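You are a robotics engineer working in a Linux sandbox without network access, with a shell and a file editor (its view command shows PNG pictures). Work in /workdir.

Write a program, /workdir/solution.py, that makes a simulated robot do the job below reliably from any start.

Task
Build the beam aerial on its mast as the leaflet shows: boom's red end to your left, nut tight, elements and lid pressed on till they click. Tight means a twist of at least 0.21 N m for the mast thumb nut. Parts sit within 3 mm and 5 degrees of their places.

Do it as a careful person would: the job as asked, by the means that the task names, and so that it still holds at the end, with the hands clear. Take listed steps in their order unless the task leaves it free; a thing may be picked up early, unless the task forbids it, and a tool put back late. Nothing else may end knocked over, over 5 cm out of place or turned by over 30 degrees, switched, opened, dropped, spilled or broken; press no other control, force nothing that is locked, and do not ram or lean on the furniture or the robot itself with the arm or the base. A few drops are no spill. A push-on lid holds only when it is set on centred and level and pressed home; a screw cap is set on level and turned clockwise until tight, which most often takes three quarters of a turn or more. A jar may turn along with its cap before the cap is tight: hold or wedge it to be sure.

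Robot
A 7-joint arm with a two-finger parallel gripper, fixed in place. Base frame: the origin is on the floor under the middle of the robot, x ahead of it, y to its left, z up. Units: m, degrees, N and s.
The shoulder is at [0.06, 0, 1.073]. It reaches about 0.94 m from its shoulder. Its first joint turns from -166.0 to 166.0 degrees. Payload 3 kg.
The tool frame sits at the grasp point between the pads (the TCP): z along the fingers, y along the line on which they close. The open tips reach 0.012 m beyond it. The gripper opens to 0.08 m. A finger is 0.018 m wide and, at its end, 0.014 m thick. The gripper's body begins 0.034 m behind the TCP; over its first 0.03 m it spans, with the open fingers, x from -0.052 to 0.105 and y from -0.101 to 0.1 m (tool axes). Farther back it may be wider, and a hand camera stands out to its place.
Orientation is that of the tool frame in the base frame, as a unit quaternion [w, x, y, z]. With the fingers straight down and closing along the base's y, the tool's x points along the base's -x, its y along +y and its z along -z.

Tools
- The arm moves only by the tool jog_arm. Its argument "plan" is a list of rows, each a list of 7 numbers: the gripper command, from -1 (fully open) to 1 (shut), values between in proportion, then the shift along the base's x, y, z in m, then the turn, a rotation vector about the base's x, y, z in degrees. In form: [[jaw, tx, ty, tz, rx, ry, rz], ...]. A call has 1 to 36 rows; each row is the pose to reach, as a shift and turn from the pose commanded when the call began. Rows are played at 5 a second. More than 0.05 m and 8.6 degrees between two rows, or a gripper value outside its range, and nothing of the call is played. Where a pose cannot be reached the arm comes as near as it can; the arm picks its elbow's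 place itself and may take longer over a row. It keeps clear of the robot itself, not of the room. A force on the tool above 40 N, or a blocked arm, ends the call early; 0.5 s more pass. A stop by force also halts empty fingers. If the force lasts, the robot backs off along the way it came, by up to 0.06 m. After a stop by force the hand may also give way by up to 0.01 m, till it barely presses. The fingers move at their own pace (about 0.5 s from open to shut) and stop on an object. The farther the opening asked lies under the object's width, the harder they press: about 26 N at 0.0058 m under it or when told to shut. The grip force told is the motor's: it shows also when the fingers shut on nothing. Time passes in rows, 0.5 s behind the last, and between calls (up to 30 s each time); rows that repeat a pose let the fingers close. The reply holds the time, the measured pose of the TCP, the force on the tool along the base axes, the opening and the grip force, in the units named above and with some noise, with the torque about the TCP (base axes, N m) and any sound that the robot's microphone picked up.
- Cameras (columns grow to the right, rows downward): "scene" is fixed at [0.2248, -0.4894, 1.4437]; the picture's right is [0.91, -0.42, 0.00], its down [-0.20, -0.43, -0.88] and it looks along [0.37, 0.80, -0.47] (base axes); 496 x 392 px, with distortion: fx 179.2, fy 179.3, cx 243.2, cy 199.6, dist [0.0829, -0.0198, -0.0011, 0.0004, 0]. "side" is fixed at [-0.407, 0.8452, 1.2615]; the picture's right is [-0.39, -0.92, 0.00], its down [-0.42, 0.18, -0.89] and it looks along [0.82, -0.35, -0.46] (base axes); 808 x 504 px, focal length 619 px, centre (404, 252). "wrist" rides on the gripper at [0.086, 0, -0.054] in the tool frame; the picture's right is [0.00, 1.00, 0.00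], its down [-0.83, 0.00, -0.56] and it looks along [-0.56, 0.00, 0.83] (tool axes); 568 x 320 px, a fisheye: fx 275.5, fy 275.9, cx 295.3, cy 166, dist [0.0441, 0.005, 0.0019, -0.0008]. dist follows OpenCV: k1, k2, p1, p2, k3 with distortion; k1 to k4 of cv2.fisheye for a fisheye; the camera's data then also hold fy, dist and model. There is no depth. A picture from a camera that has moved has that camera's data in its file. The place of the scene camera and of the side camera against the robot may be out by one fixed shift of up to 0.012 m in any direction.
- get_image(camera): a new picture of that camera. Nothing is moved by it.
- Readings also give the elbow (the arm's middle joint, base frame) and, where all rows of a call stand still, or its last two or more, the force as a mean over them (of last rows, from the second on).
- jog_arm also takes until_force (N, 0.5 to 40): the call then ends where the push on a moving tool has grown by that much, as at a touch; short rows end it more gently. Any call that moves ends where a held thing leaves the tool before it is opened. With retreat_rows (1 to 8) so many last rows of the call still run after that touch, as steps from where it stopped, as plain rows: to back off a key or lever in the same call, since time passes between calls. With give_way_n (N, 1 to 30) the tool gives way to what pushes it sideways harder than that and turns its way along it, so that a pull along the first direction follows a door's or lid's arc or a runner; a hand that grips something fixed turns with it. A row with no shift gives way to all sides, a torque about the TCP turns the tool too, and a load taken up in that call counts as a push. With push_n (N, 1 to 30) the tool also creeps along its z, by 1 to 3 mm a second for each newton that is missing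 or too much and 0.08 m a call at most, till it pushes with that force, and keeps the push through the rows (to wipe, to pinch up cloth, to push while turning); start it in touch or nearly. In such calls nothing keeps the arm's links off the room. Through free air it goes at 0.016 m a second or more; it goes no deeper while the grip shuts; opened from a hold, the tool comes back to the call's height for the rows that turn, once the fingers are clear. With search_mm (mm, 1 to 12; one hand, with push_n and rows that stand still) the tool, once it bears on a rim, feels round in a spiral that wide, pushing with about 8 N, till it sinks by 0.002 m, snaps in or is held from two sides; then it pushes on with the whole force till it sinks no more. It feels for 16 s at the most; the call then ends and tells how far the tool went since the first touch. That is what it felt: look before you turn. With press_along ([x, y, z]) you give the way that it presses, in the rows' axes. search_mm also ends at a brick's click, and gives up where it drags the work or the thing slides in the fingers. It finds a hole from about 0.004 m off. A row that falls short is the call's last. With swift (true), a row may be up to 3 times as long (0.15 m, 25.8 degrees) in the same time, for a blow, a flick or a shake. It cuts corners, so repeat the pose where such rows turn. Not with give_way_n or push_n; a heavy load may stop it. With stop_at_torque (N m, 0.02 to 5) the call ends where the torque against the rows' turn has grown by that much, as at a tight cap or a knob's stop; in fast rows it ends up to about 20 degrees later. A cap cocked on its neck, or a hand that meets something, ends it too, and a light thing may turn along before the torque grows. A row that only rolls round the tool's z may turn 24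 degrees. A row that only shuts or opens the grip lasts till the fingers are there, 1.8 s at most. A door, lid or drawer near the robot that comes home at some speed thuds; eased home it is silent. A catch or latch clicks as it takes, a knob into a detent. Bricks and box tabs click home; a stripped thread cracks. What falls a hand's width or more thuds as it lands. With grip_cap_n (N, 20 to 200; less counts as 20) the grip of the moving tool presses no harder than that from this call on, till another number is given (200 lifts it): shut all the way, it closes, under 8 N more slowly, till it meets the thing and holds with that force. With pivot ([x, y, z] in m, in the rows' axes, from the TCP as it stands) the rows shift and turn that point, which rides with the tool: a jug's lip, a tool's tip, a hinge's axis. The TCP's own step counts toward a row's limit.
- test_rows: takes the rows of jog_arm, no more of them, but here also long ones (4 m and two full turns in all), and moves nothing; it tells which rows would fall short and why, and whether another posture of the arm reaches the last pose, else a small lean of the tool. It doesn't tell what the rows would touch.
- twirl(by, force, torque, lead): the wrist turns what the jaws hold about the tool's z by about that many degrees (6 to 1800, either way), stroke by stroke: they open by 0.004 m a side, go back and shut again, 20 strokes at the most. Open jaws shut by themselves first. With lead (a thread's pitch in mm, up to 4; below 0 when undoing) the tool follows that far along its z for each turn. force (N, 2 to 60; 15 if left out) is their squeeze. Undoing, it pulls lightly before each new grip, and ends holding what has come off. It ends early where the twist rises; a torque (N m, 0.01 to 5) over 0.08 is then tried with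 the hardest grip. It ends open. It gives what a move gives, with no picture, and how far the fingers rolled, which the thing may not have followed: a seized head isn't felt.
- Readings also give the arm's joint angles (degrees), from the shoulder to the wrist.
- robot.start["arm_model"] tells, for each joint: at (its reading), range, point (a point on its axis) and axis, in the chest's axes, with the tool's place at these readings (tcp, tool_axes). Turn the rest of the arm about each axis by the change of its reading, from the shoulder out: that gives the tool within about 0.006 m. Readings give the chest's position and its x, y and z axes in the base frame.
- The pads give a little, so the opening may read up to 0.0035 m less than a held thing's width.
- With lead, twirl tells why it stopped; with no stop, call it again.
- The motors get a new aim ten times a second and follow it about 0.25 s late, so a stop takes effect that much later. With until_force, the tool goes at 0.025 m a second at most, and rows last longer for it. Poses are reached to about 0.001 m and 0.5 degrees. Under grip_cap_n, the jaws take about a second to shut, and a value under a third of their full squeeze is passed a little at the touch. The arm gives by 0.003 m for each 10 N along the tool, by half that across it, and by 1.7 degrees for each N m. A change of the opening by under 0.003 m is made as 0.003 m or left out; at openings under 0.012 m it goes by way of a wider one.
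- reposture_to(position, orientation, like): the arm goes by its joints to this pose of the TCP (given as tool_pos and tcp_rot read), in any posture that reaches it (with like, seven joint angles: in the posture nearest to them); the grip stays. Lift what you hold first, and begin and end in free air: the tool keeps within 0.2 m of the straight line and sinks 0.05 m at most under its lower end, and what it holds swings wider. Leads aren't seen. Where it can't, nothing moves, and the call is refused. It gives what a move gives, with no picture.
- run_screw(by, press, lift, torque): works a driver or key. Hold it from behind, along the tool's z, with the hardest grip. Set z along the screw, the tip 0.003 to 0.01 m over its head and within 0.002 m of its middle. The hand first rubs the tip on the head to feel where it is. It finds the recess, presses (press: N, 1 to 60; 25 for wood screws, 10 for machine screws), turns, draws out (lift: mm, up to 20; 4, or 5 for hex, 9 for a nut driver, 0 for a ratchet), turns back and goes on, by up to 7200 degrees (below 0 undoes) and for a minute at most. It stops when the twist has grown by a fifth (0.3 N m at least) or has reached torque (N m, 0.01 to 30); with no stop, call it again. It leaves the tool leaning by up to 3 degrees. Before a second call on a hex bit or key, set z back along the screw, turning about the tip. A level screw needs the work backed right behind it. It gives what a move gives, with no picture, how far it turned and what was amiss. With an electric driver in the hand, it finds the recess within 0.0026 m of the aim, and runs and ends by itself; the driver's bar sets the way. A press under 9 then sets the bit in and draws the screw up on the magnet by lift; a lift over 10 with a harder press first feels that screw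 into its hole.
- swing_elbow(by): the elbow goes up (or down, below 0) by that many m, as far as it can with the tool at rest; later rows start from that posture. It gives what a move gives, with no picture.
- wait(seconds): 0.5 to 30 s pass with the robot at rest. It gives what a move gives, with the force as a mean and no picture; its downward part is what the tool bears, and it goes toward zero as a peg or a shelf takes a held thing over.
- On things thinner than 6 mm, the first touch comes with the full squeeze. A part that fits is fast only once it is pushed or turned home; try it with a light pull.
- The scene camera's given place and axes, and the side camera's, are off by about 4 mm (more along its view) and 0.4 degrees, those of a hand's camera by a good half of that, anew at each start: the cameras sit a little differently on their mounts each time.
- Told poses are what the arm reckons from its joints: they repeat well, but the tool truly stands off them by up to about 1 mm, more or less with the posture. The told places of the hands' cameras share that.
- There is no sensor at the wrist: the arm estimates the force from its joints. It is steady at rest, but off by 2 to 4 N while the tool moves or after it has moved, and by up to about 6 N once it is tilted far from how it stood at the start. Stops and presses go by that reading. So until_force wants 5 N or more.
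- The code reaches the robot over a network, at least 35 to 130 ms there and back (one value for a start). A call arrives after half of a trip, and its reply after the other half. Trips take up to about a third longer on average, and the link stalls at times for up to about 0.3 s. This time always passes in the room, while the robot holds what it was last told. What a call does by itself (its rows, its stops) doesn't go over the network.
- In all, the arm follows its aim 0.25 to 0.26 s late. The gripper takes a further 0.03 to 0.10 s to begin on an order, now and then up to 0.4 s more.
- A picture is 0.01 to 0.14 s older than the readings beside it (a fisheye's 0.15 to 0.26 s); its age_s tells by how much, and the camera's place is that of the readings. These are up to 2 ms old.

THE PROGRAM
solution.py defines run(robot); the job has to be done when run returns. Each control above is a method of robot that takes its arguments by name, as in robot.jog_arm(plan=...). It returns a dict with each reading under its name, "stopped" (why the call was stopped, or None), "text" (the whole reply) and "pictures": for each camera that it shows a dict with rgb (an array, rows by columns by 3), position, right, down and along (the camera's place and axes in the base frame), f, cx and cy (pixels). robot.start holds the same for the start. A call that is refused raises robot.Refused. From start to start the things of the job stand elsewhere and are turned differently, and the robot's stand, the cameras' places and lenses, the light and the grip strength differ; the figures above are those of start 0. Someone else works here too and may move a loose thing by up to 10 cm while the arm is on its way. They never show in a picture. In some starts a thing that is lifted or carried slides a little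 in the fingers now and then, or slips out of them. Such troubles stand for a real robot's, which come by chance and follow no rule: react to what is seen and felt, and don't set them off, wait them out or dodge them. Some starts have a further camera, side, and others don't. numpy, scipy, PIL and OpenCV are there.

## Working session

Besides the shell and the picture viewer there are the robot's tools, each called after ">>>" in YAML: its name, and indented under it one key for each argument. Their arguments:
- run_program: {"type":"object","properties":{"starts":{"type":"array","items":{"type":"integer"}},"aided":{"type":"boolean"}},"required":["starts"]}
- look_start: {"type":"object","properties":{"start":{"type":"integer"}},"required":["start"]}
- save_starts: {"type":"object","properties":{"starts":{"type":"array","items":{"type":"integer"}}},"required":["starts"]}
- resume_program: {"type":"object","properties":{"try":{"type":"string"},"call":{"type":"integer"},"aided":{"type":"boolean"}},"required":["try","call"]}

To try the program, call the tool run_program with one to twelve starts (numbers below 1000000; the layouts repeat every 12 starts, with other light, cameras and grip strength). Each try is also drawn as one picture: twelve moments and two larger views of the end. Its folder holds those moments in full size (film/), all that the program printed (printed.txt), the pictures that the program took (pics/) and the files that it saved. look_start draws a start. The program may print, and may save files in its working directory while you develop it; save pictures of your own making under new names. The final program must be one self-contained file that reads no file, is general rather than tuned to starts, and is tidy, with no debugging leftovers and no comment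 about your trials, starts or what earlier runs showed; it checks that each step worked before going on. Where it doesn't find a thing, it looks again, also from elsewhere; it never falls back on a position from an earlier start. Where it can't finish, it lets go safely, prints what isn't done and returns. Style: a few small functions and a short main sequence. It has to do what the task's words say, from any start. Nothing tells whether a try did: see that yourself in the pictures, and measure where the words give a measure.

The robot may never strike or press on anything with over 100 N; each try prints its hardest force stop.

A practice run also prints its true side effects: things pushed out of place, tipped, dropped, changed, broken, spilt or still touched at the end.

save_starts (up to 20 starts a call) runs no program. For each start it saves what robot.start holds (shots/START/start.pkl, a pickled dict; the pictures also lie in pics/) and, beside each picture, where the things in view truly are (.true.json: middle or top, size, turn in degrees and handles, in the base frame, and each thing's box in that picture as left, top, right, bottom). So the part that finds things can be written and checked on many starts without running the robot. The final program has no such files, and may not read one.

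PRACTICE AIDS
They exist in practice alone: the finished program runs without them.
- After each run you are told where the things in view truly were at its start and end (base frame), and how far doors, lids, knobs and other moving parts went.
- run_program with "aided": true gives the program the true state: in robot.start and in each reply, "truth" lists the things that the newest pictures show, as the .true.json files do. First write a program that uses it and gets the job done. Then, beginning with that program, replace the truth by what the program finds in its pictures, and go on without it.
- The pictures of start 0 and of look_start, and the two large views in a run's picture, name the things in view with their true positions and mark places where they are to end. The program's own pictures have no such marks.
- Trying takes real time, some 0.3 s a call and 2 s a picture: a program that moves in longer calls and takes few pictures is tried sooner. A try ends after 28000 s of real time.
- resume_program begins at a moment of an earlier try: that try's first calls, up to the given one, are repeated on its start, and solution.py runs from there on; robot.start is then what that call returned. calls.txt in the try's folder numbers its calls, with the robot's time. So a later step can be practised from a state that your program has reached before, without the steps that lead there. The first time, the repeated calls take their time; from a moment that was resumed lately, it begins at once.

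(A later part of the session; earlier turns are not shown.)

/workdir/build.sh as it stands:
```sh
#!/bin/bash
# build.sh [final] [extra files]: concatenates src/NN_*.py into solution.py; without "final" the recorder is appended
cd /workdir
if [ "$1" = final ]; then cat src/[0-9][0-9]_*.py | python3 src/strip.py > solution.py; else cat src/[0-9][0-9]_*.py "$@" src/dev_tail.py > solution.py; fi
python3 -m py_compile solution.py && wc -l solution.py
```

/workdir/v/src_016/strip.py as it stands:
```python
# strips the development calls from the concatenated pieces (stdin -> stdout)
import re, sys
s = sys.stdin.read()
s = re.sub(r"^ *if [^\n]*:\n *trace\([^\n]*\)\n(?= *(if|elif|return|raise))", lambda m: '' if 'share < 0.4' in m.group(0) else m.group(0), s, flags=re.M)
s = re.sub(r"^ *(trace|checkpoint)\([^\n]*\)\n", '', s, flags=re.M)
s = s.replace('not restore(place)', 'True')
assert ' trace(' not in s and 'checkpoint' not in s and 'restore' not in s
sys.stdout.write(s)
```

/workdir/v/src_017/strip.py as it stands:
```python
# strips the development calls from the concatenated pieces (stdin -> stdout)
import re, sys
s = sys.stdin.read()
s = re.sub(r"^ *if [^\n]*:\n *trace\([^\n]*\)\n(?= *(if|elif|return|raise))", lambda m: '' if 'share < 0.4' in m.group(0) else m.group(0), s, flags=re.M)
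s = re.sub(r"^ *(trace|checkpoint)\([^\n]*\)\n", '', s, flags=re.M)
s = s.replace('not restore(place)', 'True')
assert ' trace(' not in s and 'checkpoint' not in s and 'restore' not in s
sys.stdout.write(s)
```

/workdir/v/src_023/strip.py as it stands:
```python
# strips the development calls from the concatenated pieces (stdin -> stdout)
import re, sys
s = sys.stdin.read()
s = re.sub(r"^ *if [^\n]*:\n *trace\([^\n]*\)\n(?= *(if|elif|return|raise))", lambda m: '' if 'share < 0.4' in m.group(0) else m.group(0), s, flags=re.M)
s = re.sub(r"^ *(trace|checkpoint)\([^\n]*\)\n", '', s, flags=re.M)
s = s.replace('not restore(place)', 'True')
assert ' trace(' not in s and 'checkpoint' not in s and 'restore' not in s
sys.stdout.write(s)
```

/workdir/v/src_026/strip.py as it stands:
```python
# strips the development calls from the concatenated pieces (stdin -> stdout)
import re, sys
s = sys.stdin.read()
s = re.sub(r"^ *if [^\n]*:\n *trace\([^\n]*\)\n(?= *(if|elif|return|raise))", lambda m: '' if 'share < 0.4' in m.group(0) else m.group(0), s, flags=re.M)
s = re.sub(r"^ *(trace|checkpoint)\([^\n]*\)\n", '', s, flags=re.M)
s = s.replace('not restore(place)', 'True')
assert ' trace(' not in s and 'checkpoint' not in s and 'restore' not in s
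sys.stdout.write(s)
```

```bash
cd /workdir && export OMP_NUM_THREADS=1; grep -c "move lid rest 2" runs/02[23]_*/trace.txt | grep -v ':0'; ./build.sh final && grep -n -i -E "trace|checkpoint|restore|debug|pickle|open\(|truth|TODO:|start [0-9]" solution.py; python3 -m pyflakes solution.py 2>&1 | head; awk 'length>130' solution.py | wc -l; sed -n '/^# -* taking and setting down/,$p' solution.py; sed -n '/def check_neighbours/,/^# ---/p' solution.py
```

```text
runs/023_start45/trace.txt:1
1421 solution.py
76:    cosine = (np.trace(a[:3, :3].T @ b[:3, :3]) - 1) / 2
1235:        for other in self.planner.todo:
1398:    while todo := place.planner.todo:
python3.13: No module named pyflakes
1
# ---------------------------------------------------------------- taking and setting down

TOUCH = 7


def take(place, move):
    """Go to the thing, look at it once more, grip it and lift it."""
    arm, thing, grip = place.arm, move.thing, move.grip
    planned, arm.opening, place.retreat = thing.pose, move.pick.opening, move.pick.empty[-1]
    thing.tries.append(planned @ grip.aim)
    place.travel(pose(place.retreat) @ planned @ grip.aim)
    view = place.picture()
    if not place.refit(thing, view) or gap(planned, thing.pose)[0] > 6 * MM:
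        raise Trouble(f'the {thing.name} part is not where it was')
    place.check_neighbours(thing, thing.pose, view)
    tool = thing.pose @ grip.aim
    arm.move(*[tool @ shift(z=-25 * MM)] * 2, step=0.015)
    if not any(arm.move(tool, step=0.005, until_force=TOUCH + 2) or gap(arm.tool, tool)[0] < 2 * MM for _ in range(2)):
        raise Trouble(f'the hand met something on its way to the {thing.name} part')
    arm.set_jaws(0.0)
    if not grip.width - 3.5 * MM < arm.reply['width'] < grip.span + 1.5 * MM:
        arm.opening = move.pick.opening
        raise Trouble(f'the fingers missed the {thing.name} part')
    x, _, z = apply(inverse(arm.tool), tool[:3, 3])
    has_turned = arm.reply['width'] < grip.width + 1.5 * MM
    thing.pose = arm.tool @ shift(x, 0, z) @ inverse(grip.tool if has_turned else grip.aim)
    place.refit(thing, place.picture())
    place.held, place.load = thing, inverse(arm.tool) @ thing.pose
    place.lift = [pose(way) @ arm.tool for way in (np.zeros(3), *move.pick.loaded)]
    if not arm.move(*place.lift[1:], step=0.012):
        place.held = None
        raise Trouble(f'the {thing.name} part was caught on something')


def let_go(place, opening, way):
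    place.items()
    place.held = None
    place.arm.set_jaws(opening)
    place.arm.move(pose(way) @ place.arm.tool, step=0.015)


def put(place, goal):
    """Lower the held thing onto the table, or as near to it as the hand can go."""
    tool = goal @ inverse(place.load)
    tool = shift(z=max(0, TABLE + 1 * MM - lowest(tool, place.arm.reply['width']))) @ tool
    place.arm.move(*[shift(z=25 * MM) @ tool] * 2, step=0.012)
    place.arm.move(shift(z=-1 * MM) @ tool, step=0.004, until_force=TOUCH)


def set_down(place, move):
    goal = move.goal @ move.grip.tool @ place.load if move.grip.is_rough else move.goal
    move.thing.times_moved, move.thing.is_doubted = move.thing.times_moved + 1, False
    place.travel(shift(z=STANDOFF) @ goal @ inverse(place.load))
    view = place.picture()
    place.check_neighbours(move.thing, move.goal, view)
    if not move.grip.is_rough:
        place.refit_load(view)
    put(place, goal)
    let_go(place, max(move.place.opening, place.arm.reply['width'] + 6 * MM), move.place.empty[-1])
    move.thing.pose = goal
    if not place.refit(move.thing, place.picture()):
        raise Trouble(f'the {move.thing.name} part did not stay as it was set down')


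def get_clear(place):
    """After a trouble: lay what is still held back where it came from, and take the hand away."""
    arm = place.arm
    if place.held and arm.reply['width'] > 1 * MM:
        with contextlib.suppress(Trouble, arm.robot.Refused):
            arm.move(shift(z=STANDOFF) @ arm.tool, step=0.005, until_force=15)
            place.travel(place.lift[-1])
            arm.move(*place.lift[-2::-1], step=0.005, until_force=TOUCH)
    with contextlib.suppress(Trouble, arm.robot.Refused):
        let_go(place, max(arm.opening, arm.reply['width'] + 4 * MM), place.retreat)
    place.retreat = 0.02 * UP


# ---------------------------------------------------------------- mounting

def fit_on(place, move, hover, force, is_home):
    """Line the held part up over its seat by sight, lower it, and feel it in; three tries.

    is_home tells from the part's height over its seat whether it went in.
    """
    arm, thing = place.arm, move.thing
    about = inverse(thing.seat) @ move.goal
    place.travel(shift(z=STANDOFF) @ move.goal @ inverse(place.load))
    for _ in range(3):
        for _ in range(2):
            view = place.picture()
            place.refit_load(view)
            place.refit(thing.host, view)
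            arm.move(*[shift(z=hover) @ thing.seat @ about @ inverse(place.load)] * 2, step=0.01)
        seat = thing.seat @ about
        arm.move(seat @ inverse(place.load), step=0.002, until_force=TOUCH)
        for is_last in (False, True):
            arm.jog(*[STILL] * 5, push_n=force, search_mm=4, press_along=[0, 0, -1])
            along, _, height = apply(inverse(seat), (arm.tool @ place.load)[:3, 3])
            if is_home(height):
                return seat
            if not is_last:
                arm.move(pose(-along * seat[:3, 0]) @ arm.tool, step=0.001, until_force=12)
        if not arm.move(shift(z=hover + 2 * MM - height) @ arm.tool, step=0.003, until_force=15):
            break
    thing.is_doubted = height > 6 * MM
    raise Trouble(f'the {thing.name} part did not go onto its seat')


def mount_boom(place, move):
    return fit_on(place, move, 30 * MM, 10, lambda height: height < 3 * MM)


def mount_nut(place, move):
    """Set the nut on the stud's thread, run it down, and pull it tight."""
    arm = place.arm
    seat = fit_on(place, move, 15 * MM, 10, lambda height: 1 * MM < height < 9 * MM)
    grip_point, place.held = (seat @ inverse(place.load))[:3, 3], None

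    def twirl(by, torque):
        arm.note(arm.robot.twirl(by=by, force=20, torque=torque, lead=1.0))
        arm.opening = max(arm.reply['width'], move.place.opening)
        if 'nothing' in (arm.stopped or ''):
            raise Trouble('the nut fell off the stud')
        return 'torque' in (arm.stopped or '')

    for _ in range(12):
        is_down = twirl(540, 0.12)
        arm.move(shift(z=grip_point[2] + 4 * MM - arm.tool[2, 3]) @ arm.tool, step=0.003)
        if is_down and any(twirl(60, torque) for torque in (0.3, 0.26, 0.22)):
            return seat
    raise Trouble('the nut did not come tight')


def press_on(place, move):
    clicks = place.arm.clicks
    return fit_on(place, move, 14 * MM, 25, lambda _: place.arm.clicks > clicks)


def carry_out(place, move):
    take(place, move)
    if not move.mounts:
        return set_down(place, move)
    seat = {'boom': mount_boom, 'nut': mount_nut}.get(move.thing.name, press_on)(place, move)
    move.thing.is_loose = False
    let_go(place, max(move.place.opening, place.arm.opening), move.place.empty[-1])
    move.thing.pose = seat


# ---------------------------------------------------------------- the job

def build(place):
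    """Mount part after part; eight troubles with one part end the job.

    Look again after a trouble, and after righting a plain part, whose top and bottom look much alike.
    """
    troubles, must_look = collections.Counter(), True
    while todo := place.planner.todo:
        try:
            if must_look:
                place.survey(is_thorough=troubles[todo[0]] % 3 == 2)
            move = place.planner.next_move()
            is_unsure = move.thing.name in PLAIN and move.thing.rest != 0
            carry_out(place, move)
            place.is_fresh, must_look = False, is_unsure and move.thing.rest == 0
        except (Trouble, place.arm.robot.Refused) as trouble:
            print(f'{trouble}; looking again')
            get_clear(place)
            troubles[todo[0]] += 1
            must_look = True
            if troubles[todo[0]] == 8:
                return


def run(robot):
    place = Workplace(robot)
    build(place)
    with contextlib.suppress(Trouble, robot.Refused):
        place.arm.move(within_reach(shift(z=0.08) @ place.arm.tool))
    left = [thing.name for thing in place.planner.todo]
    print('Not mounted: ' + ', '.join(left) if left else 'The aerial is built.')
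    def check_neighbours(self, thing, spot, view):
        """Make sure that the loose things around the spot still are where they were."""
        for other in self.planner.todo:
            if other is not thing and other.pose is not None and gap(other.pose, spot)[0] < 0.2:
                share, count, _ = self.sighting(other, view)
                if count > 50 and share < 0.2 and not self.is_fresh:
                    raise Trouble(f'the {other.name} part has been moved')


# ---------------------------------------------------------------- taking and setting down
```

>>> run_program:
  starts: [60,61,62,63,64,65,66,67,68,69,70,71]
  aided: false

```text
start 60: the program ran to its end; ended at 873 s after 371 calls; force stops 0; side effects: none; picture: runs/027_start60/film.png
truly, at the start (base frame, m): aerial boom middle [0.25, 0.528, 0.747], turned -45.0 degrees; mast thumb nut middle [0.513, 0.441, 0.747], turned -72.0 degrees; white reflector element middle [0.395, 0.514, 0.753], turned -51.0 degrees; black dipole element middle [0.266, 0.643, 0.757], turned -42.0 degrees; red director element middle [0.441, 0.353, 0.75], turned 104.0 degrees; orange director element middle [0.15, 0.743, 0.75], turned -179.0 degrees; yellow director element middle [0.341, 0.544, 0.753], turned -58.0 degrees; green director element middle [0.305, 0.778, 0.753], turned -53.0 degrees; blue director element middle [0.422, 0.63, 0.753], turned -39.0 degrees; purple director element middle [0.328, 0.619, 0.753], turned -61.0 degrees; dipole lid middle [0.231, 0.841, 0.746], turned -154.0 degrees; swab tube middle [0.544, 0.262, 0.783], turned -35.0 degrees; flux jar middle [0.605, 0.322, 0.764], turned -35.0 degrees; alcohol bottle middle [0.665, 0.382, 0.789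], turned -35.0 degrees
truly, at the end (base frame, m): aerial boom middle [0.425, 0.685, 0.807], turned -44.0 degrees; mast thumb nut middle [0.428, 0.682, 0.822], turned -27.0 degrees; white reflector element middle [0.3, 0.806, 0.817], turned -44.0 degrees; black dipole element middle [0.333, 0.774, 0.821], turned -44.0 degrees; red director element middle [0.366, 0.742, 0.817], turned 136.0 degrees; orange director element middle [0.398, 0.711, 0.817], turned -44.0 degrees; yellow director element middle [0.458, 0.653, 0.817], turned -44.0 degrees; green director element middle [0.491, 0.621, 0.817], turned 136.0 degrees; blue director element middle [0.525, 0.589, 0.817], turned 136.0 degrees; purple director element middle [0.558, 0.557, 0.817], turned -44.0 degrees; dipole lid middle [0.333, 0.774, 0.836], turned 136.0 degrees; beam aerial leaflet middle [0.582, 0.844, 0.873], turned -34.0 degrees; blue test plug middle [0.152, 0.879, 0.746], turned -45.0 degrees; blue test plug middle [0.115, 0.915, 0.746], turned -45.0 degrees; blue test lead middle [0.048, 0.812, 0.743]; black test plug middle [0.077, 0.953, 0.746], turned -45.0 degrees
The aerial is built.

start 61: the program ran to its end; ended at 810 s after 391 calls; force stops 0; side effects: none; picture: runs/027_start61/film.png
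truly, at the start (base frame, m): aerial boom middle [0.209, 0.469, 0.747], turned -47.0 degrees; mast thumb nut middle [0.511, 0.579, 0.747], turned -6.0 degrees; white reflector element middle [0.356, 0.478, 0.753], turned -56.0 degrees; black dipole element middle [0.251, 0.639, 0.757], turned -35.0 degrees; red director element middle [0.454, 0.343, 0.75], turned -169.0 degrees; orange director element middle [0.208, 0.738, 0.75], turned 50.0 degrees; yellow director element middle [0.346, 0.577, 0.753], turned -42.0 degrees; green director element middle [0.143, 0.653, 0.753], turned -35.0 degrees; blue director element middle [0.415, 0.43, 0.75], turned -38.0 degrees; purple director element middle [0.272, 0.581, 0.753], turned -46.0 degrees; dipole lid middle [0.314, 0.805, 0.746], turned -123.0 degrees; swab tube middle [0.509, 0.226, 0.783], turned -35.0 degrees; flux jar middle [0.569, 0.286, 0.764], turned -35.0 degrees
truly, at the end (base frame, m): aerial boom middle [0.39, 0.649, 0.807], turned -46.0 degrees; mast thumb nut middle [0.392, 0.647, 0.822], turned 21.0 degrees; white reflector element middle [0.27, 0.775, 0.817], turned -46.0 degrees; black dipole element middle [0.302, 0.742, 0.821], turned -46.0 degrees; red director element middle [0.333, 0.709, 0.817], turned -46.0 degrees; orange director element middle [0.364, 0.677, 0.817], turned 134.0 degrees; yellow director element middle [0.422, 0.616, 0.817], turned -46.0 degrees; green director element middle [0.454, 0.583, 0.817], turned -46.0 degrees; blue director element middle [0.486, 0.55, 0.817], turned 134.0 degrees; purple director element middle [0.517, 0.517, 0.817], turned -47.0 degrees; dipole lid middle [0.302, 0.742, 0.836], turned 134.0 degrees; beam aerial leaflet middle [0.563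, 0.769, 0.873], turned -43.0 degrees; blue test plug middle [0.116, 0.843, 0.746], turned -45.0 degrees; blue test plug middle [0.08, 0.88, 0.746], turned -45.0 degrees; blue test lead middle [0.013, 0.777, 0.743]; black test plug middle [0.042, 0.917, 0.746], turned -45.0 degrees
The aerial is built.

start 62: the program ran to its end; ended at 987 s after 461 calls; force stops 0; side effects: none; picture: runs/027_start62/film.png
truly, at the start (base frame, m): aerial boom middle [0.211, 0.464, 0.747], turned -43.0 degrees; mast thumb nut middle [0.589, 0.503, 0.747], turned -138.0 degrees; white reflector element middle [0.343, 0.484, 0.753], turned -49.0 degrees; black dipole element middle [0.244, 0.607, 0.757], turned -42.0 degrees; red director element middle [0.461, 0.324, 0.75], turned 53.0 degrees; orange director element middle [0.088, 0.728, 0.75], turned 13.0 degrees; yellow director element middle [0.363, 0.586, 0.753], turned -52.0 degrees; green director element middle [0.248, 0.735, 0.75], turned -13.0 degrees; blue director element middle [0.471, 0.437, 0.75], turned -148.0 degrees; purple director element middle [0.268, 0.56, 0.753], turned -52.0 degrees; dipole lid middle [0.154, 0.778, 0.746], turned -152.0 degrees; blue test lead middle [0.013, 0.777, 0.743]
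truly, at the end (base frame, m): aerial boom middle [0.39, 0.649, 0.807], turned -44.0 degrees; mast thumb nut middle [0.392, 0.647, 0.822], turned -57.0 degrees; white reflector element middle [0.265, 0.772, 0.817], turned -44.0 degrees; black dipole element middle [0.298, 0.739, 0.821], turned -44.0 degrees; red director element middle [0.331, 0.707, 0.817], turned 136.0 degrees; orange director element middle [0.363, 0.676, 0.817], turned -45.0 degrees; yellow director element middle [0.423, 0.618, 0.817], turned 136.0 degrees; green director element middle [0.455, 0.585, 0.817], turned -44.0 degrees; blue director element middle [0.488, 0.553, 0.817], turned -45.0 degrees; purple director element middle [0.521, 0.521, 0.817], turned -44.0 degrees; dipole lid middle [0.298, 0.739, 0.836], turned -44.0 degrees; beam aerial leaflet middle [0.492, 0.791, 0.873], turned -29.0 degrees; blue test plug middle [0.116, 0.843, 0.746], turned -45.0 degrees; blue test plug middle [0.08, 0.88, 0.746], turned -45.0 degrees; blue test lead middle [0.013, 0.777, 0.743]; black test plug middle [0.042, 0.917, 0.746], turned -45.0 degrees
the part slipped out of the fingers; looking again
The aerial is built.

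start 63: the program ran to its end; ended at 1444 s after 723 calls; force stops 0; side effects: none; picture: runs/027_start63/film.png
truly, at the start (base frame, m): aerial boom middle [0.32, 0.425, 0.747], turned -41.0 degrees; mast thumb nut middle [0.667, 0.496, 0.747], turned -88.0 degrees; white reflector element middle [0.538, 0.443, 0.75], turned 145.0 degrees; black dipole element middle [0.376, 0.536, 0.757], turned -40.0 degrees; red director element middle [0.554, 0.306, 0.75], turned 143.0 degrees; orange director element middle [0.251, 0.664, 0.75], turned -48.0 degrees; yellow director element middle [0.469, 0.47, 0.75], turned -31.0 degrees; green director element middle [0.353, 0.628, 0.753], turned -25.0 degrees; blue director element middle [0.539, 0.372, 0.753], turned -42.0 degrees; purple director element middle [0.412, 0.497, 0.753], turned -50.0 degrees; dipole lid middle [0.478, 0.686, 0.746], turned 61.0 degrees; swab tube middle [0.651, 0.156, 0.783], turned -35.0 degrees; flux jar middle [0.711, 0.216, 0.764], turned -35.0 degrees
truly, at the end (base frame, m): aerial boom middle [0.531, 0.579, 0.807], turned -44.0 degrees; mast thumb nut middle [0.534, 0.576, 0.822], turned -63.0 degrees; white reflector element middle [0.405, 0.7, 0.817], turned -44.0 degrees; black dipole element middle [0.438, 0.668, 0.821], turned 136.0 degrees; red director element middle [0.472, 0.636, 0.817], turned -44.0 degrees; orange director element middle [0.503, 0.606, 0.817], turned 136.0 degrees; yellow director element middle [0.564, 0.547, 0.817], turned -44.0 degrees; green director element middle [0.597, 0.516, 0.817], turned 136.0 degrees; blue director element middle [0.63, 0.484, 0.817], turned -44.0 degrees; purple director element middle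 [0.663, 0.452, 0.817], turned -44.0 degrees; dipole lid middle [0.438, 0.668, 0.836], turned 136.0 degrees; blue test plug middle [0.258, 0.772, 0.746], turned -45.0 degrees; beam aerial leaflet middle [0.741, 0.711, 0.873], turned -51.0 degrees; blue test plug middle [0.221, 0.809, 0.746], turned -45.0 degrees; blue test lead middle [0.154, 0.706, 0.743]; black test plug middle [0.183, 0.847, 0.746], turned -45.0 degrees
the part slipped out of the fingers; looking again
the part slipped out of the fingers; looking again
the part slipped out of the fingers; looking again
the lid part has been moved; looking again
The aerial is built.

start 64: the program ran to its end; ended at 837 s after 403 calls; force stops 0; side effects: none; picture: runs/027_start64/film.png
truly, at the start (base frame, m): aerial boom middle [0.197, 0.5, 0.747], turned -44.0 degrees; mast thumb nut middle [0.568, 0.599, 0.747], turned 85.0 degrees; white reflector element middle [0.504, 0.482, 0.75], turned 24.0 degrees; black dipole element middle [0.309, 0.611, 0.757], turned 129.0 degrees; red director element middle [0.522, 0.323, 0.75], turned 78.0 degrees; orange director element middle [0.146, 0.675, 0.75], turned 119.0 degrees; yellow director element middle [0.388, 0.514, 0.753], turned -38.0 degrees; green director element middle [0.234, 0.635, 0.753], turned -57.0 degrees; blue director element middle [0.397, 0.43, 0.753], turned -43.0 degrees; purple director element middle [0.302, 0.512, 0.753], turned -28.0 degrees; dipole lid middle [0.414, 0.777, 0.746], turned -106.0 degrees; swab tube middle [0.544, 0.191, 0.783], turned -35.0 degrees; flux jar middle [0.605, 0.251, 0.764], turned -35.0 degrees
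truly, at the end (base frame, m): aerial boom middle [0.425, 0.614, 0.807], turned -46.0 degrees; mast thumb nut middle [0.428, 0.612, 0.822], turned -6.0 degrees; white reflector element middle [0.305, 0.74, 0.817], turned 133.0 degrees; black dipole element middle [0.337, 0.707, 0.821], turned 133.0 degrees; red director element middle [0.368, 0.674, 0.817], turned 134.0 degrees; orange director element middle [0.399, 0.642, 0.817], turned -46.0 degrees; yellow director element middle [0.457, 0.581, 0.817], turned -46.0 degrees; green director element middle [0.489, 0.548, 0.817], turned -46.0 degrees; blue director element middle [0.52, 0.515, 0.817], turned -46.0 degrees; purple director element middle [0.552, 0.482, 0.817], turned -46.0 degrees; dipole lid middle [0.337, 0.707, 0.836], turned -46.0 degrees; blue test plug middle [0.152, 0.808, 0.746], turned -45.0 degrees; beam aerial leaflet middle [0.568, 0.848, 0.873], turned -42.0 degrees; blue test plug middle [0.115, 0.845, 0.746], turned -45.0 degrees; blue test lead middle [0.048, 0.741, 0.743]; black test plug middle [0.077, 0.882, 0.746], turned -45.0 degrees
the part slipped out of the fingers; looking again
The aerial is built.

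start 65: the program ran to its end; ended at 990 s after 445 calls; force stops 0; side effects: none; picture: runs/027_start65/film.png
truly, at the start (base frame, m): aerial boom middle [0.198, 0.483, 0.747], turned -43.0 degrees; mast thumb nut middle [0.567, 0.433, 0.747], turned 127.0 degrees; white reflector element middle [0.489, 0.57, 0.75], turned 54.0 degrees; black dipole element middle [0.233, 0.611, 0.757], turned -43.0 degrees; red director element middle [0.495, 0.377, 0.75], turned -177.0 degrees; orange director element middle [0.149, 0.785, 0.75], turned -81.0 degrees; yellow director element middle [0.37, 0.601, 0.753], turned -41.0 degrees; green director element middle [0.21, 0.656, 0.753], turned -47.0 degrees; blue director element middle [0.365, 0.44, 0.753], turned -59.0 degrees; purple director element middle [0.275, 0.516, 0.753], turned -70.0 degrees; dipole lid middle [0.303, 0.738, 0.746], turned -20.0 degrees
truly, at the end (base frame, m): aerial boom middle [0.39, 0.649, 0.807], turned -46.0 degrees; mast thumb nut middle [0.392, 0.647, 0.822], turned -144.0 degrees; white reflector element middle [0.268, 0.774, 0.817], turned -45.0 degrees; black dipole element middle [0.3, 0.741, 0.821], turned -45.0 degrees; red director element middle [0.332, 0.708, 0.817], turned -46.0 degrees; orange director element middle [0.363, 0.677, 0.817], turned 134.0 degrees; yellow director element middle [0.422, 0.617, 0.817], turned 135.0 degrees; green director element middle [0.454, 0.584, 0.817], turned -46.0 degrees; blue director element middle [0.486, 0.551, 0.817], turned -45.0 degrees; purple director element middle [0.519, 0.518, 0.817], turned -46.0 degrees; dipole lid middle [0.3, 0.741, 0.836], turned 135.0 degrees; beam aerial leaflet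 middle [0.46, 0.846, 0.873], turned -46.0 degrees; blue test plug middle [0.116, 0.843, 0.746], turned -45.0 degrees; blue test plug middle [0.08, 0.88, 0.746], turned -45.0 degrees; blue test lead middle [0.013, 0.777, 0.743]; black test plug middle [0.042, 0.917, 0.746], turned -45.0 degrees
the blue part has been moved; looking again
The aerial is built.

start 66: the program ran to its end; ended at 878 s after 411 calls; force stops 0; side effects: none; picture: runs/027_start66/film.png
truly, at the start (base frame, m): aerial boom middle [0.398, 0.218, 0.747], turned -42.0 degrees; mast thumb nut middle [0.701, 0.306, 0.747], turned -24.0 degrees; white reflector element middle [0.576, 0.179, 0.753], turned -42.0 degrees; black dipole element middle [0.467, 0.349, 0.757], turned -41.0 degrees; red director element middle [0.801, 0.139, 0.75], turned 96.0 degrees; orange director element middle [0.317, 0.43, 0.75], turned -87.0 degrees; yellow director element middle [0.595, 0.3, 0.753], turned -34.0 degrees; green director element middle [0.412, 0.391, 0.753], turned -50.0 degrees; blue director element middle [0.619, 0.13, 0.753], turned -35.0 degrees; purple director element middle [0.487, 0.281, 0.75], turned 149.0 degrees; dipole lid middle [0.516, 0.622, 0.746], turned -148.0 degrees; swab tube middle [0.721, -0.057, 0.783], turned -35.0 degrees; flux jar middle [0.781, 0.004, 0.764], turned -35.0 degrees
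truly, at the end (base frame, m): aerial boom middle [0.602, 0.367, 0.807], turned -46.0 degrees; mast thumb nut middle [0.605, 0.364, 0.822], turned -118.0 degrees; white reflector element middle [0.481, 0.492, 0.817], turned -46.0 degrees; black dipole element middle [0.513, 0.459, 0.821], turned -46.0 degrees; red director element middle [0.545, 0.426, 0.817], turned -45.0 degrees; orange director element middle [0.575, 0.394, 0.817], turned -46.0 degrees; yellow director element middle [0.634, 0.334, 0.817], turned 134.0 degrees; green director element middle [0.666, 0.301, 0.817], turned -46.0 degrees; blue director element middle [0.698, 0.268, 0.817], turned -46.0 degrees; purple director element middle [0.73, 0.235, 0.817], turned -46.0 degrees; dipole lid middle [0.513, 0.459, 0.836], turned 134.0 degrees; blue test plug middle [0.328, 0.56, 0.746], turned -45.0 degrees; beam aerial leaflet middle [0.814, 0.461, 0.873], turned -61.0 degrees; blue test plug middle [0.292, 0.597, 0.746], turned -45.0 degrees; blue test lead middle [0.225, 0.494, 0.743]; black test plug middle [0.254, 0.635, 0.746], turned -45.0 degrees
The aerial is built.

start 67: the program ran to its end; ended at 994 s after 491 calls; force stops 0; side effects: none; picture: runs/027_start67/film.png
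truly, at the start (base frame, m): aerial boom middle [0.408, 0.377, 0.747], turned 3.0 degrees; mast thumb nut middle [0.691, 0.569, 0.747], turned 174.0 degrees; white reflector element middle [0.521, 0.582, 0.753], turned 4.0 degrees; black dipole element middle [0.317, 0.479, 0.757], turned 5.0 degrees; red director element middle [0.666, 0.456, 0.75], turned -166.0 degrees; orange director element middle [0.187, 0.565, 0.75], turned 25.0 degrees; yellow director element middle [0.447, 0.532, 0.75], turned -7.0 degrees; green director element middle [0.248, 0.503, 0.753], turned -2.0 degrees; blue director element middle [0.576, 0.61, 0.753], turned -9.0 degrees; purple director element middle [0.385, 0.495, 0.753], turned -4.0 degrees; dipole lid middle [0.274, 0.75, 0.746], turned -39.0 degrees; blue test lead middle [0.06, 0.458, 0.743]; blue test plug middle [0.086, 0.578, 0.746], turned 0.0 degrees; blue test plug middle [0.034, 0.578, 0.746], turned 0.0 degrees; black test plug middle [-0.019, 0.578, 0.746], turned 0.0 degrees; black test lead middle [-0.045, 0.458, 0.743]
truly, at the end (base frame, m): aerial boom middle [0.417, 0.635, 0.807], turned -1.0 degrees; mast thumb nut middle [0.42, 0.635, 0.822], turned 147.0 degrees; white reflector element middle [0.242, 0.637, 0.817], turned -1.0 degrees; black dipole element middle [0.288, 0.636, 0.821], turned 0.0 degrees; red director element middle [0.334, 0.636, 0.817], turned -1.0 degrees; orange director element middle [0.378, 0.635, 0.817], turned 179.0 degrees; yellow director element middle [0.462, 0.634, 0.817], turned 179.0 degrees; green director element middle [0.508, 0.634, 0.817], turned -1.0 degrees; blue director element middle [0.554, 0.633, 0.817], turned -1.0 degrees; purple director element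 middle [0.6, 0.633, 0.817], turned 0.0 degrees; dipole lid middle [0.288, 0.636, 0.836], turned 180.0 degrees; blue test plug middle [0.086, 0.578, 0.746], turned 0.0 degrees; blue test plug middle [0.034, 0.578, 0.746], turned 0.0 degrees; beam aerial leaflet middle [0.551, 0.823, 0.873], turned -2.0 degrees; blue test lead middle [0.06, 0.458, 0.743]; black test plug middle [-0.019, 0.578, 0.746], turned 0.0 degrees
the part slipped out of the fingers; looking again
the part slipped out of the fingers; looking again
The aerial is built.

start 68: the program ran to its end; ended at 1061 s after 522 calls; force stops 0; side effects: none; picture: runs/027_start68/film.png
truly, at the start (base frame, m): aerial boom middle [0.476, 0.292, 0.747], turned -89.0 degrees; mast thumb nut middle [0.767, 0.025, 0.747], turned 46.0 degrees; white reflector element middle [0.63, 0.15, 0.75], turned 83.0 degrees; black dipole element middle [0.619, 0.319, 0.757], turned -93.0 degrees; red director element middle [0.508, -0.006, 0.75], turned 161.0 degrees; orange director element middle [0.665, 0.459, 0.75], turned -46.0 degrees; yellow director element middle [0.555, 0.242, 0.753], turned -99.0 degrees; green director element middle [0.554, 0.397, 0.753], turned -95.0 degrees; blue director element middle [0.642, 0.072, 0.75], turned 85.0 degrees; purple director element middle [0.666, 0.257, 0.75], turned 104.0 degrees; dipole lid middle [0.808, 0.46, 0.746], turned 110.0 degrees; swab tube middle [0.52, -0.15, 0.783], turned -80.0 degrees; flux jar middle [0.605, -0.15, 0.764], turned -80.0 degrees; alcohol bottle middle [0.69, -0.15, 0.789], turned -80.0 degrees
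truly, at the end (base frame, m): aerial boom middle [0.735, 0.233, 0.807], turned -91.0 degrees; mast thumb nut middle [0.735, 0.23, 0.822], turned 70.0 degrees; white reflector element middle [0.738, 0.408, 0.817], turned 89.0 degrees; black dipole element middle [0.737, 0.362, 0.821], turned -91.0 degrees; red director element middle [0.736, 0.316, 0.817], turned 90.0 degrees; orange director element middle [0.736, 0.272, 0.817], turned 89.0 degrees; yellow director element middle [0.734, 0.188, 0.817], turned -91.0 degrees; green director element middle [0.734, 0.142, 0.817], turned -91.0 degrees; blue director element middle [0.733, 0.096, 0.817], turned -91.0 degrees; purple director element middle [0.732, 0.05, 0.817], turned -91.0 degrees; dipole lid middle [0.737, 0.362, 0.836], turned -90.0 degrees; beam aerial leaflet middle [0.927, 0.189, 0.873], turned -92.0 degrees; blue test plug middle [0.678, 0.564, 0.746], turned -90.0 degrees; blue test plug middle [0.678, 0.616, 0.746], turned -90.0 degrees; blue test lead middle [0.558, 0.59, 0.743]; black test plug middle [0.678, 0.669, 0.746], turned -90.0 degrees
the part slipped out of the fingers; looking again
the part slipped out of the fingers; looking again
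The aerial is built.

start 69: the program ran to its end; ended at 891 s after 421 calls; force stops 0; side effects: none; picture: runs/027_start69/film.png
truly, at the start (base frame, m): aerial boom middle [0.282, 0.437, 0.747], turned -44.0 degrees; mast thumb nut middle [0.483, 0.43, 0.747], turned 135.0 degrees; white reflector element middle [0.468, 0.533, 0.753], turned -43.0 degrees; black dipole element middle [0.339, 0.744, 0.757], turned -35.0 degrees; red director element middle [0.54, 0.355, 0.75], turned -147.0 degrees; orange director element middle [0.131, 0.681, 0.75], turned -88.0 degrees; yellow director element middle [0.273, 0.604, 0.753], turned -50.0 degrees; green director element middle [0.207, 0.626, 0.753], turned -35.0 degrees; blue director element middle [0.54, 0.514, 0.753], turned -66.0 degrees; purple director element middle [0.374, 0.549, 0.75], turned -47.0 degrees; dipole lid middle [0.294, 0.817, 0.746], turned -56.0 degrees; swab tube middle [0.58, 0.226, 0.783], turned -35.0 degrees; flux jar middle [0.64, 0.286, 0.764], turned -35.0 degrees; alcohol bottle middle [0.7, 0.346, 0.789], turned -35.0 degrees
truly, at the end (base frame, m): aerial boom middle [0.461, 0.649, 0.807], turned -46.0 degrees; mast thumb nut middle [0.463, 0.647, 0.822], turned 173.0 degrees; white reflector element middle [0.339, 0.774, 0.817], turned -46.0 degrees; black dipole element middle [0.371, 0.741, 0.821], turned -46.0 degrees; red director element middle [0.403, 0.708, 0.817], turned 134.0 degrees; orange director element middle [0.434, 0.677, 0.817], turned -45.0 degrees; yellow director element middle [0.493, 0.617, 0.817], turned -46.0 degrees; green director element middle [0.525, 0.584, 0.817], turned -46.0 degrees; blue director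 element middle [0.557, 0.551, 0.817], turned -46.0 degrees; purple director element middle [0.589, 0.518, 0.817], turned 134.0 degrees; dipole lid middle [0.371, 0.741, 0.836], turned 134.0 degrees; beam aerial leaflet middle [0.585, 0.758, 0.873], turned -47.0 degrees; blue test plug middle [0.187, 0.843, 0.746], turned -45.0 degrees; blue test plug middle [0.15, 0.88, 0.746], turned -45.0 degrees; blue test lead middle [0.084, 0.777, 0.743]; black test plug middle [0.113, 0.917, 0.746], turned -45.0 degrees
The aerial is built.

start 70: the program ran to its end; ended at 983 s after 474 calls; force stops 0; side effects: none; picture: runs/027_start70/film.png
truly, at the start (base frame, m): aerial boom middle [0.217, 0.465, 0.747], turned -44.0 degrees; mast thumb nut middle [0.593, 0.543, 0.747], turned 164.0 degrees; white reflector element middle [0.441, 0.54, 0.75], turned 32.0 degrees; black dipole element middle [0.233, 0.624, 0.757], turned -47.0 degrees; red director element middle [0.498, 0.414, 0.75], turned -42.0 degrees; orange director element middle [0.179, 0.725, 0.75], turned 128.0 degrees; yellow director element middle [0.346, 0.622, 0.75], turned 6.0 degrees; green director element middle [0.193, 0.658, 0.753], turned -50.0 degrees; blue director element middle [0.384, 0.431, 0.753], turned -45.0 degrees; purple director element middle [0.286, 0.54, 0.753], turned -23.0 degrees; dipole lid middle [0.291, 0.798, 0.746], turned 70.0 degrees; swab tube middle [0.509, 0.226, 0.783], turned -35.0 degrees; flux jar middle [0.569, 0.286, 0.764], turned -35.0 degrees; alcohol bottle middle [0.629, 0.346, 0.789], turned -35.0 degrees
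truly, at the end (base frame, m): aerial boom middle [0.39, 0.649, 0.807], turned -46.0 degrees; mast thumb nut middle [0.392, 0.647, 0.822], turned -170.0 degrees; white reflector element middle [0.268, 0.773, 0.817], turned -45.0 degrees; black dipole element middle [0.3, 0.741, 0.821], turned -46.0 degrees; red director element middle [0.332, 0.708, 0.817], turned 134.0 degrees; orange director element middle [0.363, 0.676, 0.817], turned -45.0 degrees; yellow director element middle [0.422, 0.616, 0.817], turned 134.0 degrees; green director element middle [0.454, 0.584, 0.817], turned -46.0 degrees; blue director element middle [0.487, 0.551, 0.817], turned -45.0 degrees; purple director element middle [0.519, 0.518, 0.817], turned -45.0 degrees; dipole lid middle [0.3, 0.741, 0.836], turned 134.0 degrees; blue test plug middle [0.116, 0.843, 0.746], turned -45.0 degrees; blue test plug middle [0.08, 0.88, 0.746], turned -45.0 degrees; beam aerial leaflet middle [0.63, 0.733, 0.873], turned -38.0 degrees; blue test lead middle [0.013, 0.777, 0.743]; black test plug middle [0.042, 0.917, 0.746], turned -45.0 degrees
the part slipped out of the fingers; looking again
The aerial is built.

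start 71: the program ran to its end; ended at 1543 s after 762 calls; force stops 0; side effects: none; picture: runs/027_start71/film.png
truly, at the start (base frame, m): aerial boom middle [0.3, 0.393, 0.747], turned -45.0 degrees; mast thumb nut middle [0.691, 0.368, 0.747], turned 30.0 degrees; white reflector element middle [0.459, 0.372, 0.753], turned -49.0 degrees; black dipole element middle [0.363, 0.53, 0.757], turned -55.0 degrees; red director element middle [0.547, 0.278, 0.753], turned -67.0 degrees; orange director element middle [0.222, 0.62, 0.75], turned 100.0 degrees; yellow director element middle [0.417, 0.393, 0.753], turned -44.0 degrees; green director element middle [0.293, 0.552, 0.75], turned 140.0 degrees; blue director element middle [0.512, 0.335, 0.75], turned -56.0 degrees; purple director element middle [0.446, 0.515, 0.753], turned -40.0 degrees; dipole lid middle [0.356, 0.62, 0.746], turned -158.0 degrees; swab tube middle [0.615, 0.12, 0.783], turned -35.0 degrees; flux jar middle [0.675, 0.18, 0.764], turned -35.0 degrees
truly, at the end (base frame, m): aerial boom middle [0.496, 0.543, 0.807], turned -45.0 degrees; mast thumb nut middle [0.499, 0.541, 0.822], turned 143.0 degrees; white reflector element middle [0.372, 0.666, 0.817], turned -45.0 degrees; black dipole element middle [0.405, 0.633, 0.821], turned -44.0 degrees; red director element middle [0.438, 0.601, 0.817], turned -45.0 degrees; orange director element middle [0.469, 0.57, 0.817], turned -45.0 degrees; yellow director element middle [0.529, 0.511, 0.817], turned -45.0 degrees; green director element middle [0.562, 0.479, 0.817], turned 135.0 degrees; blue director element middle [0.594, 0.446, 0.817], turned -45.0 degrees; purple director element middle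 [0.627, 0.414, 0.817], turned 135.0 degrees; dipole lid middle [0.405, 0.633, 0.836], turned 136.0 degrees; beam aerial leaflet middle [0.6, 0.676, 0.873], turned -28.0 degrees; blue test plug middle [0.222, 0.737, 0.746], turned -45.0 degrees; blue test plug middle [0.186, 0.774, 0.746], turned -45.0 degrees; blue test lead middle [0.119, 0.67, 0.743]; black test plug middle [0.148, 0.811, 0.746], turned -45.0 degrees
the part slipped out of the fingers; looking again
the part slipped out of the fingers; looking again
the part slipped out of the fingers; looking again
the black part is not where it was; looking again
the part slipped out of the fingers; looking again
the part slipped out of the fingers; looking again
The aerial is built.
```

```bash
cd /workdir; cp solution.py v/sol_027.py; cp -r src v/src_027; ls runs/027_start71; head -c 1500 runs/027_start71/calls.txt; echo; grep -n twirl runs/027_start71/calls.txt | cut -c1-300; cat /tmp/tw.py
```

```text
calls.txt
film
film.png
pics
printed.txt
solution.py
1 5.1 s jog_arm
2 6.1 s wait
3 6.2 s get_image
4 9.0 s jog_arm
5 10.0 s wait
6 10.1 s get_image
7 12.7 s jog_arm
8 13.7 s wait
9 13.7 s get_image
10 17.1 s jog_arm
11 18.2 s wait
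12 18.2 s get_image
13 20.8 s jog_arm
14 21.9 s wait
15 21.9 s get_image
16 24.9 s jog_arm
17 25.9 s wait
18 26.0 s get_image
19 29.8 s jog_arm
20 30.8 s wait
21 30.9 s get_image
22 34.7 s jog_arm
23 35.7 s wait
24 35.8 s get_image
25 68.9 s jog_arm
26 70.0 s wait
27 70.2 s get_image
28 72.0 s jog_arm
29 73.5 s jog_arm
30 74.7 s jog_arm
31 75.7 s wait
32 75.7 s get_image
33 77.2 s jog_arm
34 80.6 s jog_arm
35 81.7 s wait
36 81.7 s get_image
37 83.0 s jog_arm
38 84.1 s wait
39 84.1 s get_image
40 85.2 s jog_arm
41 89.0 s jog_arm
42 96.2 s jog_arm
43 97.4 s jog_arm
44 98.7 s jog_arm
45 105.2 s jog_arm
46 106.3 s wait
47 106.3 s get_image
48 107.6 s jog_arm
49 109.1 s jog_arm
50 110.3 s jog_arm
51 111.3 s wait
52 111.4 s get_image
53 112.8 s jog_arm
54 120.1 s jog_arm
55 121.2 s wait
56 121.2 s get_image
57 122.7 s jog_arm
58 123.8 s wait
59 123.8 s get_image
60 124.9 s jog_arm
61 126.6 s jog_arm
62 133.2 s jog_arm
63 161.8 s twirl
64 162.5 s jog_arm
65 198.9 s twirl
66 199.6 s jog_arm
67 236.6 s twirl
68 237.3 s jog_arm
69 274.5 s twirl
70 275.2 s jog_arm
71 295.0 s twirl
72 295.8 s jog_arm
73 307.3 s twirl
74 308.2 s jog_arm
75 309.6 s jog_arm
76 317.4 s jog_arm
77 318.4 s wait
78 318.5 s get_image
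79 320.1 s jog_arm
80 321.7 s jog_arm
81 322.8 s jog_arm
82 323.9 s wait
83 323.9 s get_image
84 325.4 s
63:63 161.8 s twirl
65:65 198.9 s twirl
67:67 236.6 s twirl
69:69 274.5 s twirl
71:71 295.0 s twirl
73:73 307.3 s twirl
exec(open('/workdir/src/lab.py').read())
def load_until(run,nmax):
    out=[]
    with open(f'/workdir/runs/{run}/log.pkl','rb') as f:
        while len(out)<nmax:
            try: out.append(pickle.load(f))
            except Exception: break
    return out
for run in sys.argv[1:]:
    tr=[l.split() for l in open(f'/workdir/runs/{run}/trace.txt')]; n=max(int(w[0]) for w in tr if w[2]=='twirl')
    L=load_until(run,n+8); s=''
    for i,(nm,k,r) in enumerate(L):
        if nm=='twirl' and i>n-6 and (k['torque']>.2 or r['stopped']):
            t=truth_of([L[i]]).get('mast thumb nut',{}); s+=f" | {k['torque']} rolled {r['fingers rolled']:.0f} {'STOP' if r['stopped'] else '-'} yaw {t.get('yaw')}"
    print(run,'F',[w[5] for w in tr if w[2]=='grip'][0],s)
```

View /workdir/runs/027_start71/film.png

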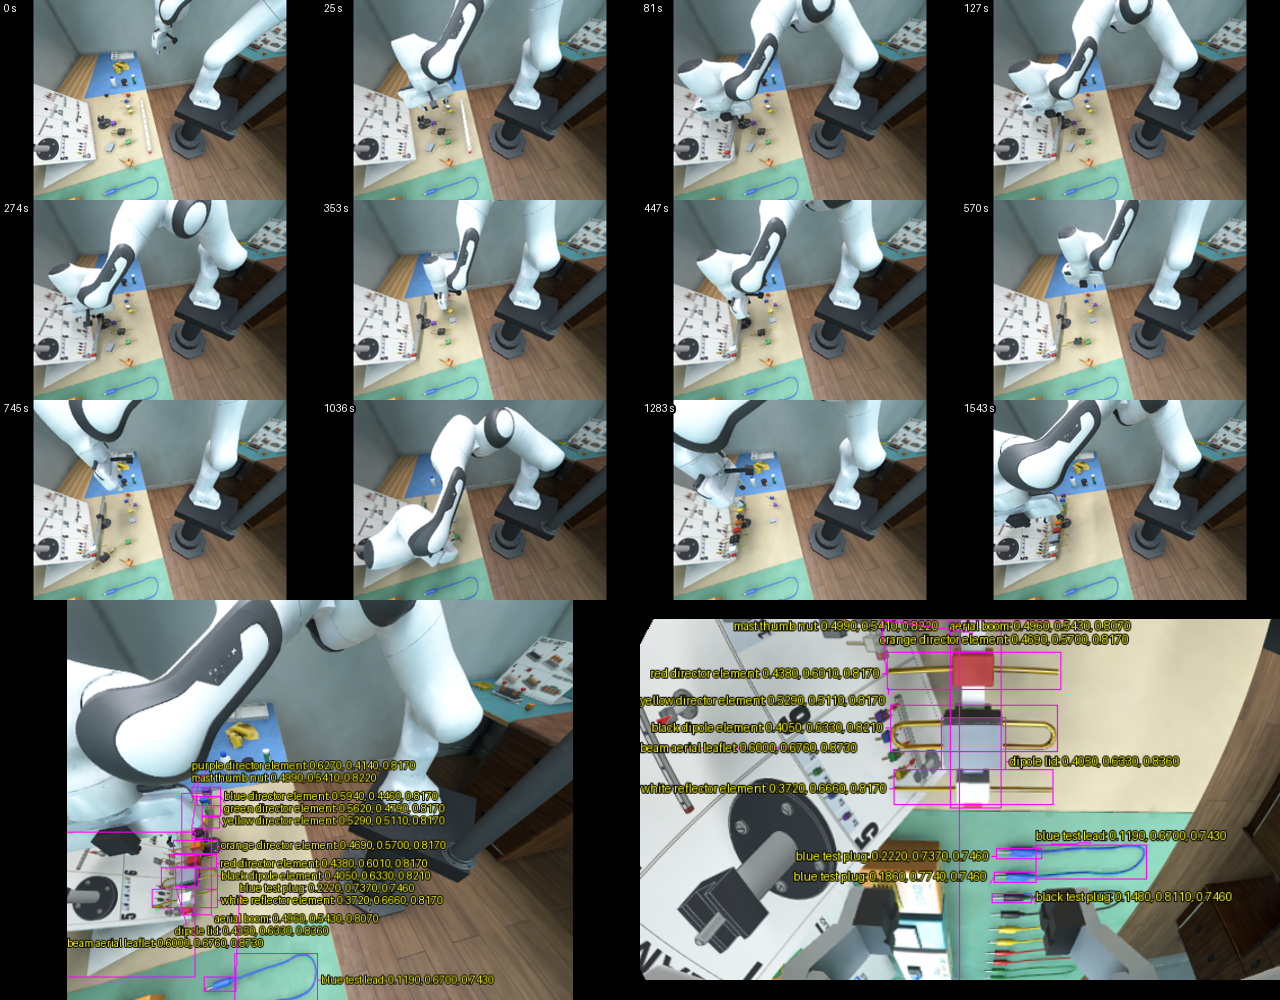

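```bash
cd /workdir && ./build.sh && cat /tmp/sl.py
```

```text
1473 solution.py
exec(open('/workdir/src/lab.py').read())
for run in sys.argv[1:]:
    try: tr=open(f'/workdir/runs/{run}/trace.txt').read().split('\n')
    except Exception: continue
    tl=[(i,l) for i,l in enumerate(tr) if 'TROUBLE' in l and 'cannot get' not in l]
    if not tl: continue
    L=load(run); B=inverse(state(run,states(run)[0])[1])
    for i,l in tl:
        n=int(l.split()[0]); mv=[x for x in tr[:i] if ' move ' in x][-1]; m=int(mv.split()[0]); name=mv.split()[3]
        key=[k for k,v in NAMES.items() if v==name]; key=key[0] if key else name+' '
        print(run,l,'|',mv[:60])
        last=None
        for j in range(m,min(n+6,len(L))):
            T=L[j][2].get('truth') or []
            for t in (T['things'] if isinstance(T,dict) else T):
                if t['name'].startswith(key) and 'test' not in t['name']:
                    c=apply(B,np.array(t['centre']))*1e3
                    if last is None or np.linalg.norm(c-last)>3: print('    ',j,L[j][0],len(L[j][1].get('plan',[])),round(L[j][2].get('t',0),1),c.round(),t['yaw'],t['tilt'],'tool',(apply(B,np.array(L[j][2].get('tool_pos',(0,0,0))))*1e3).round()); last=c
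```

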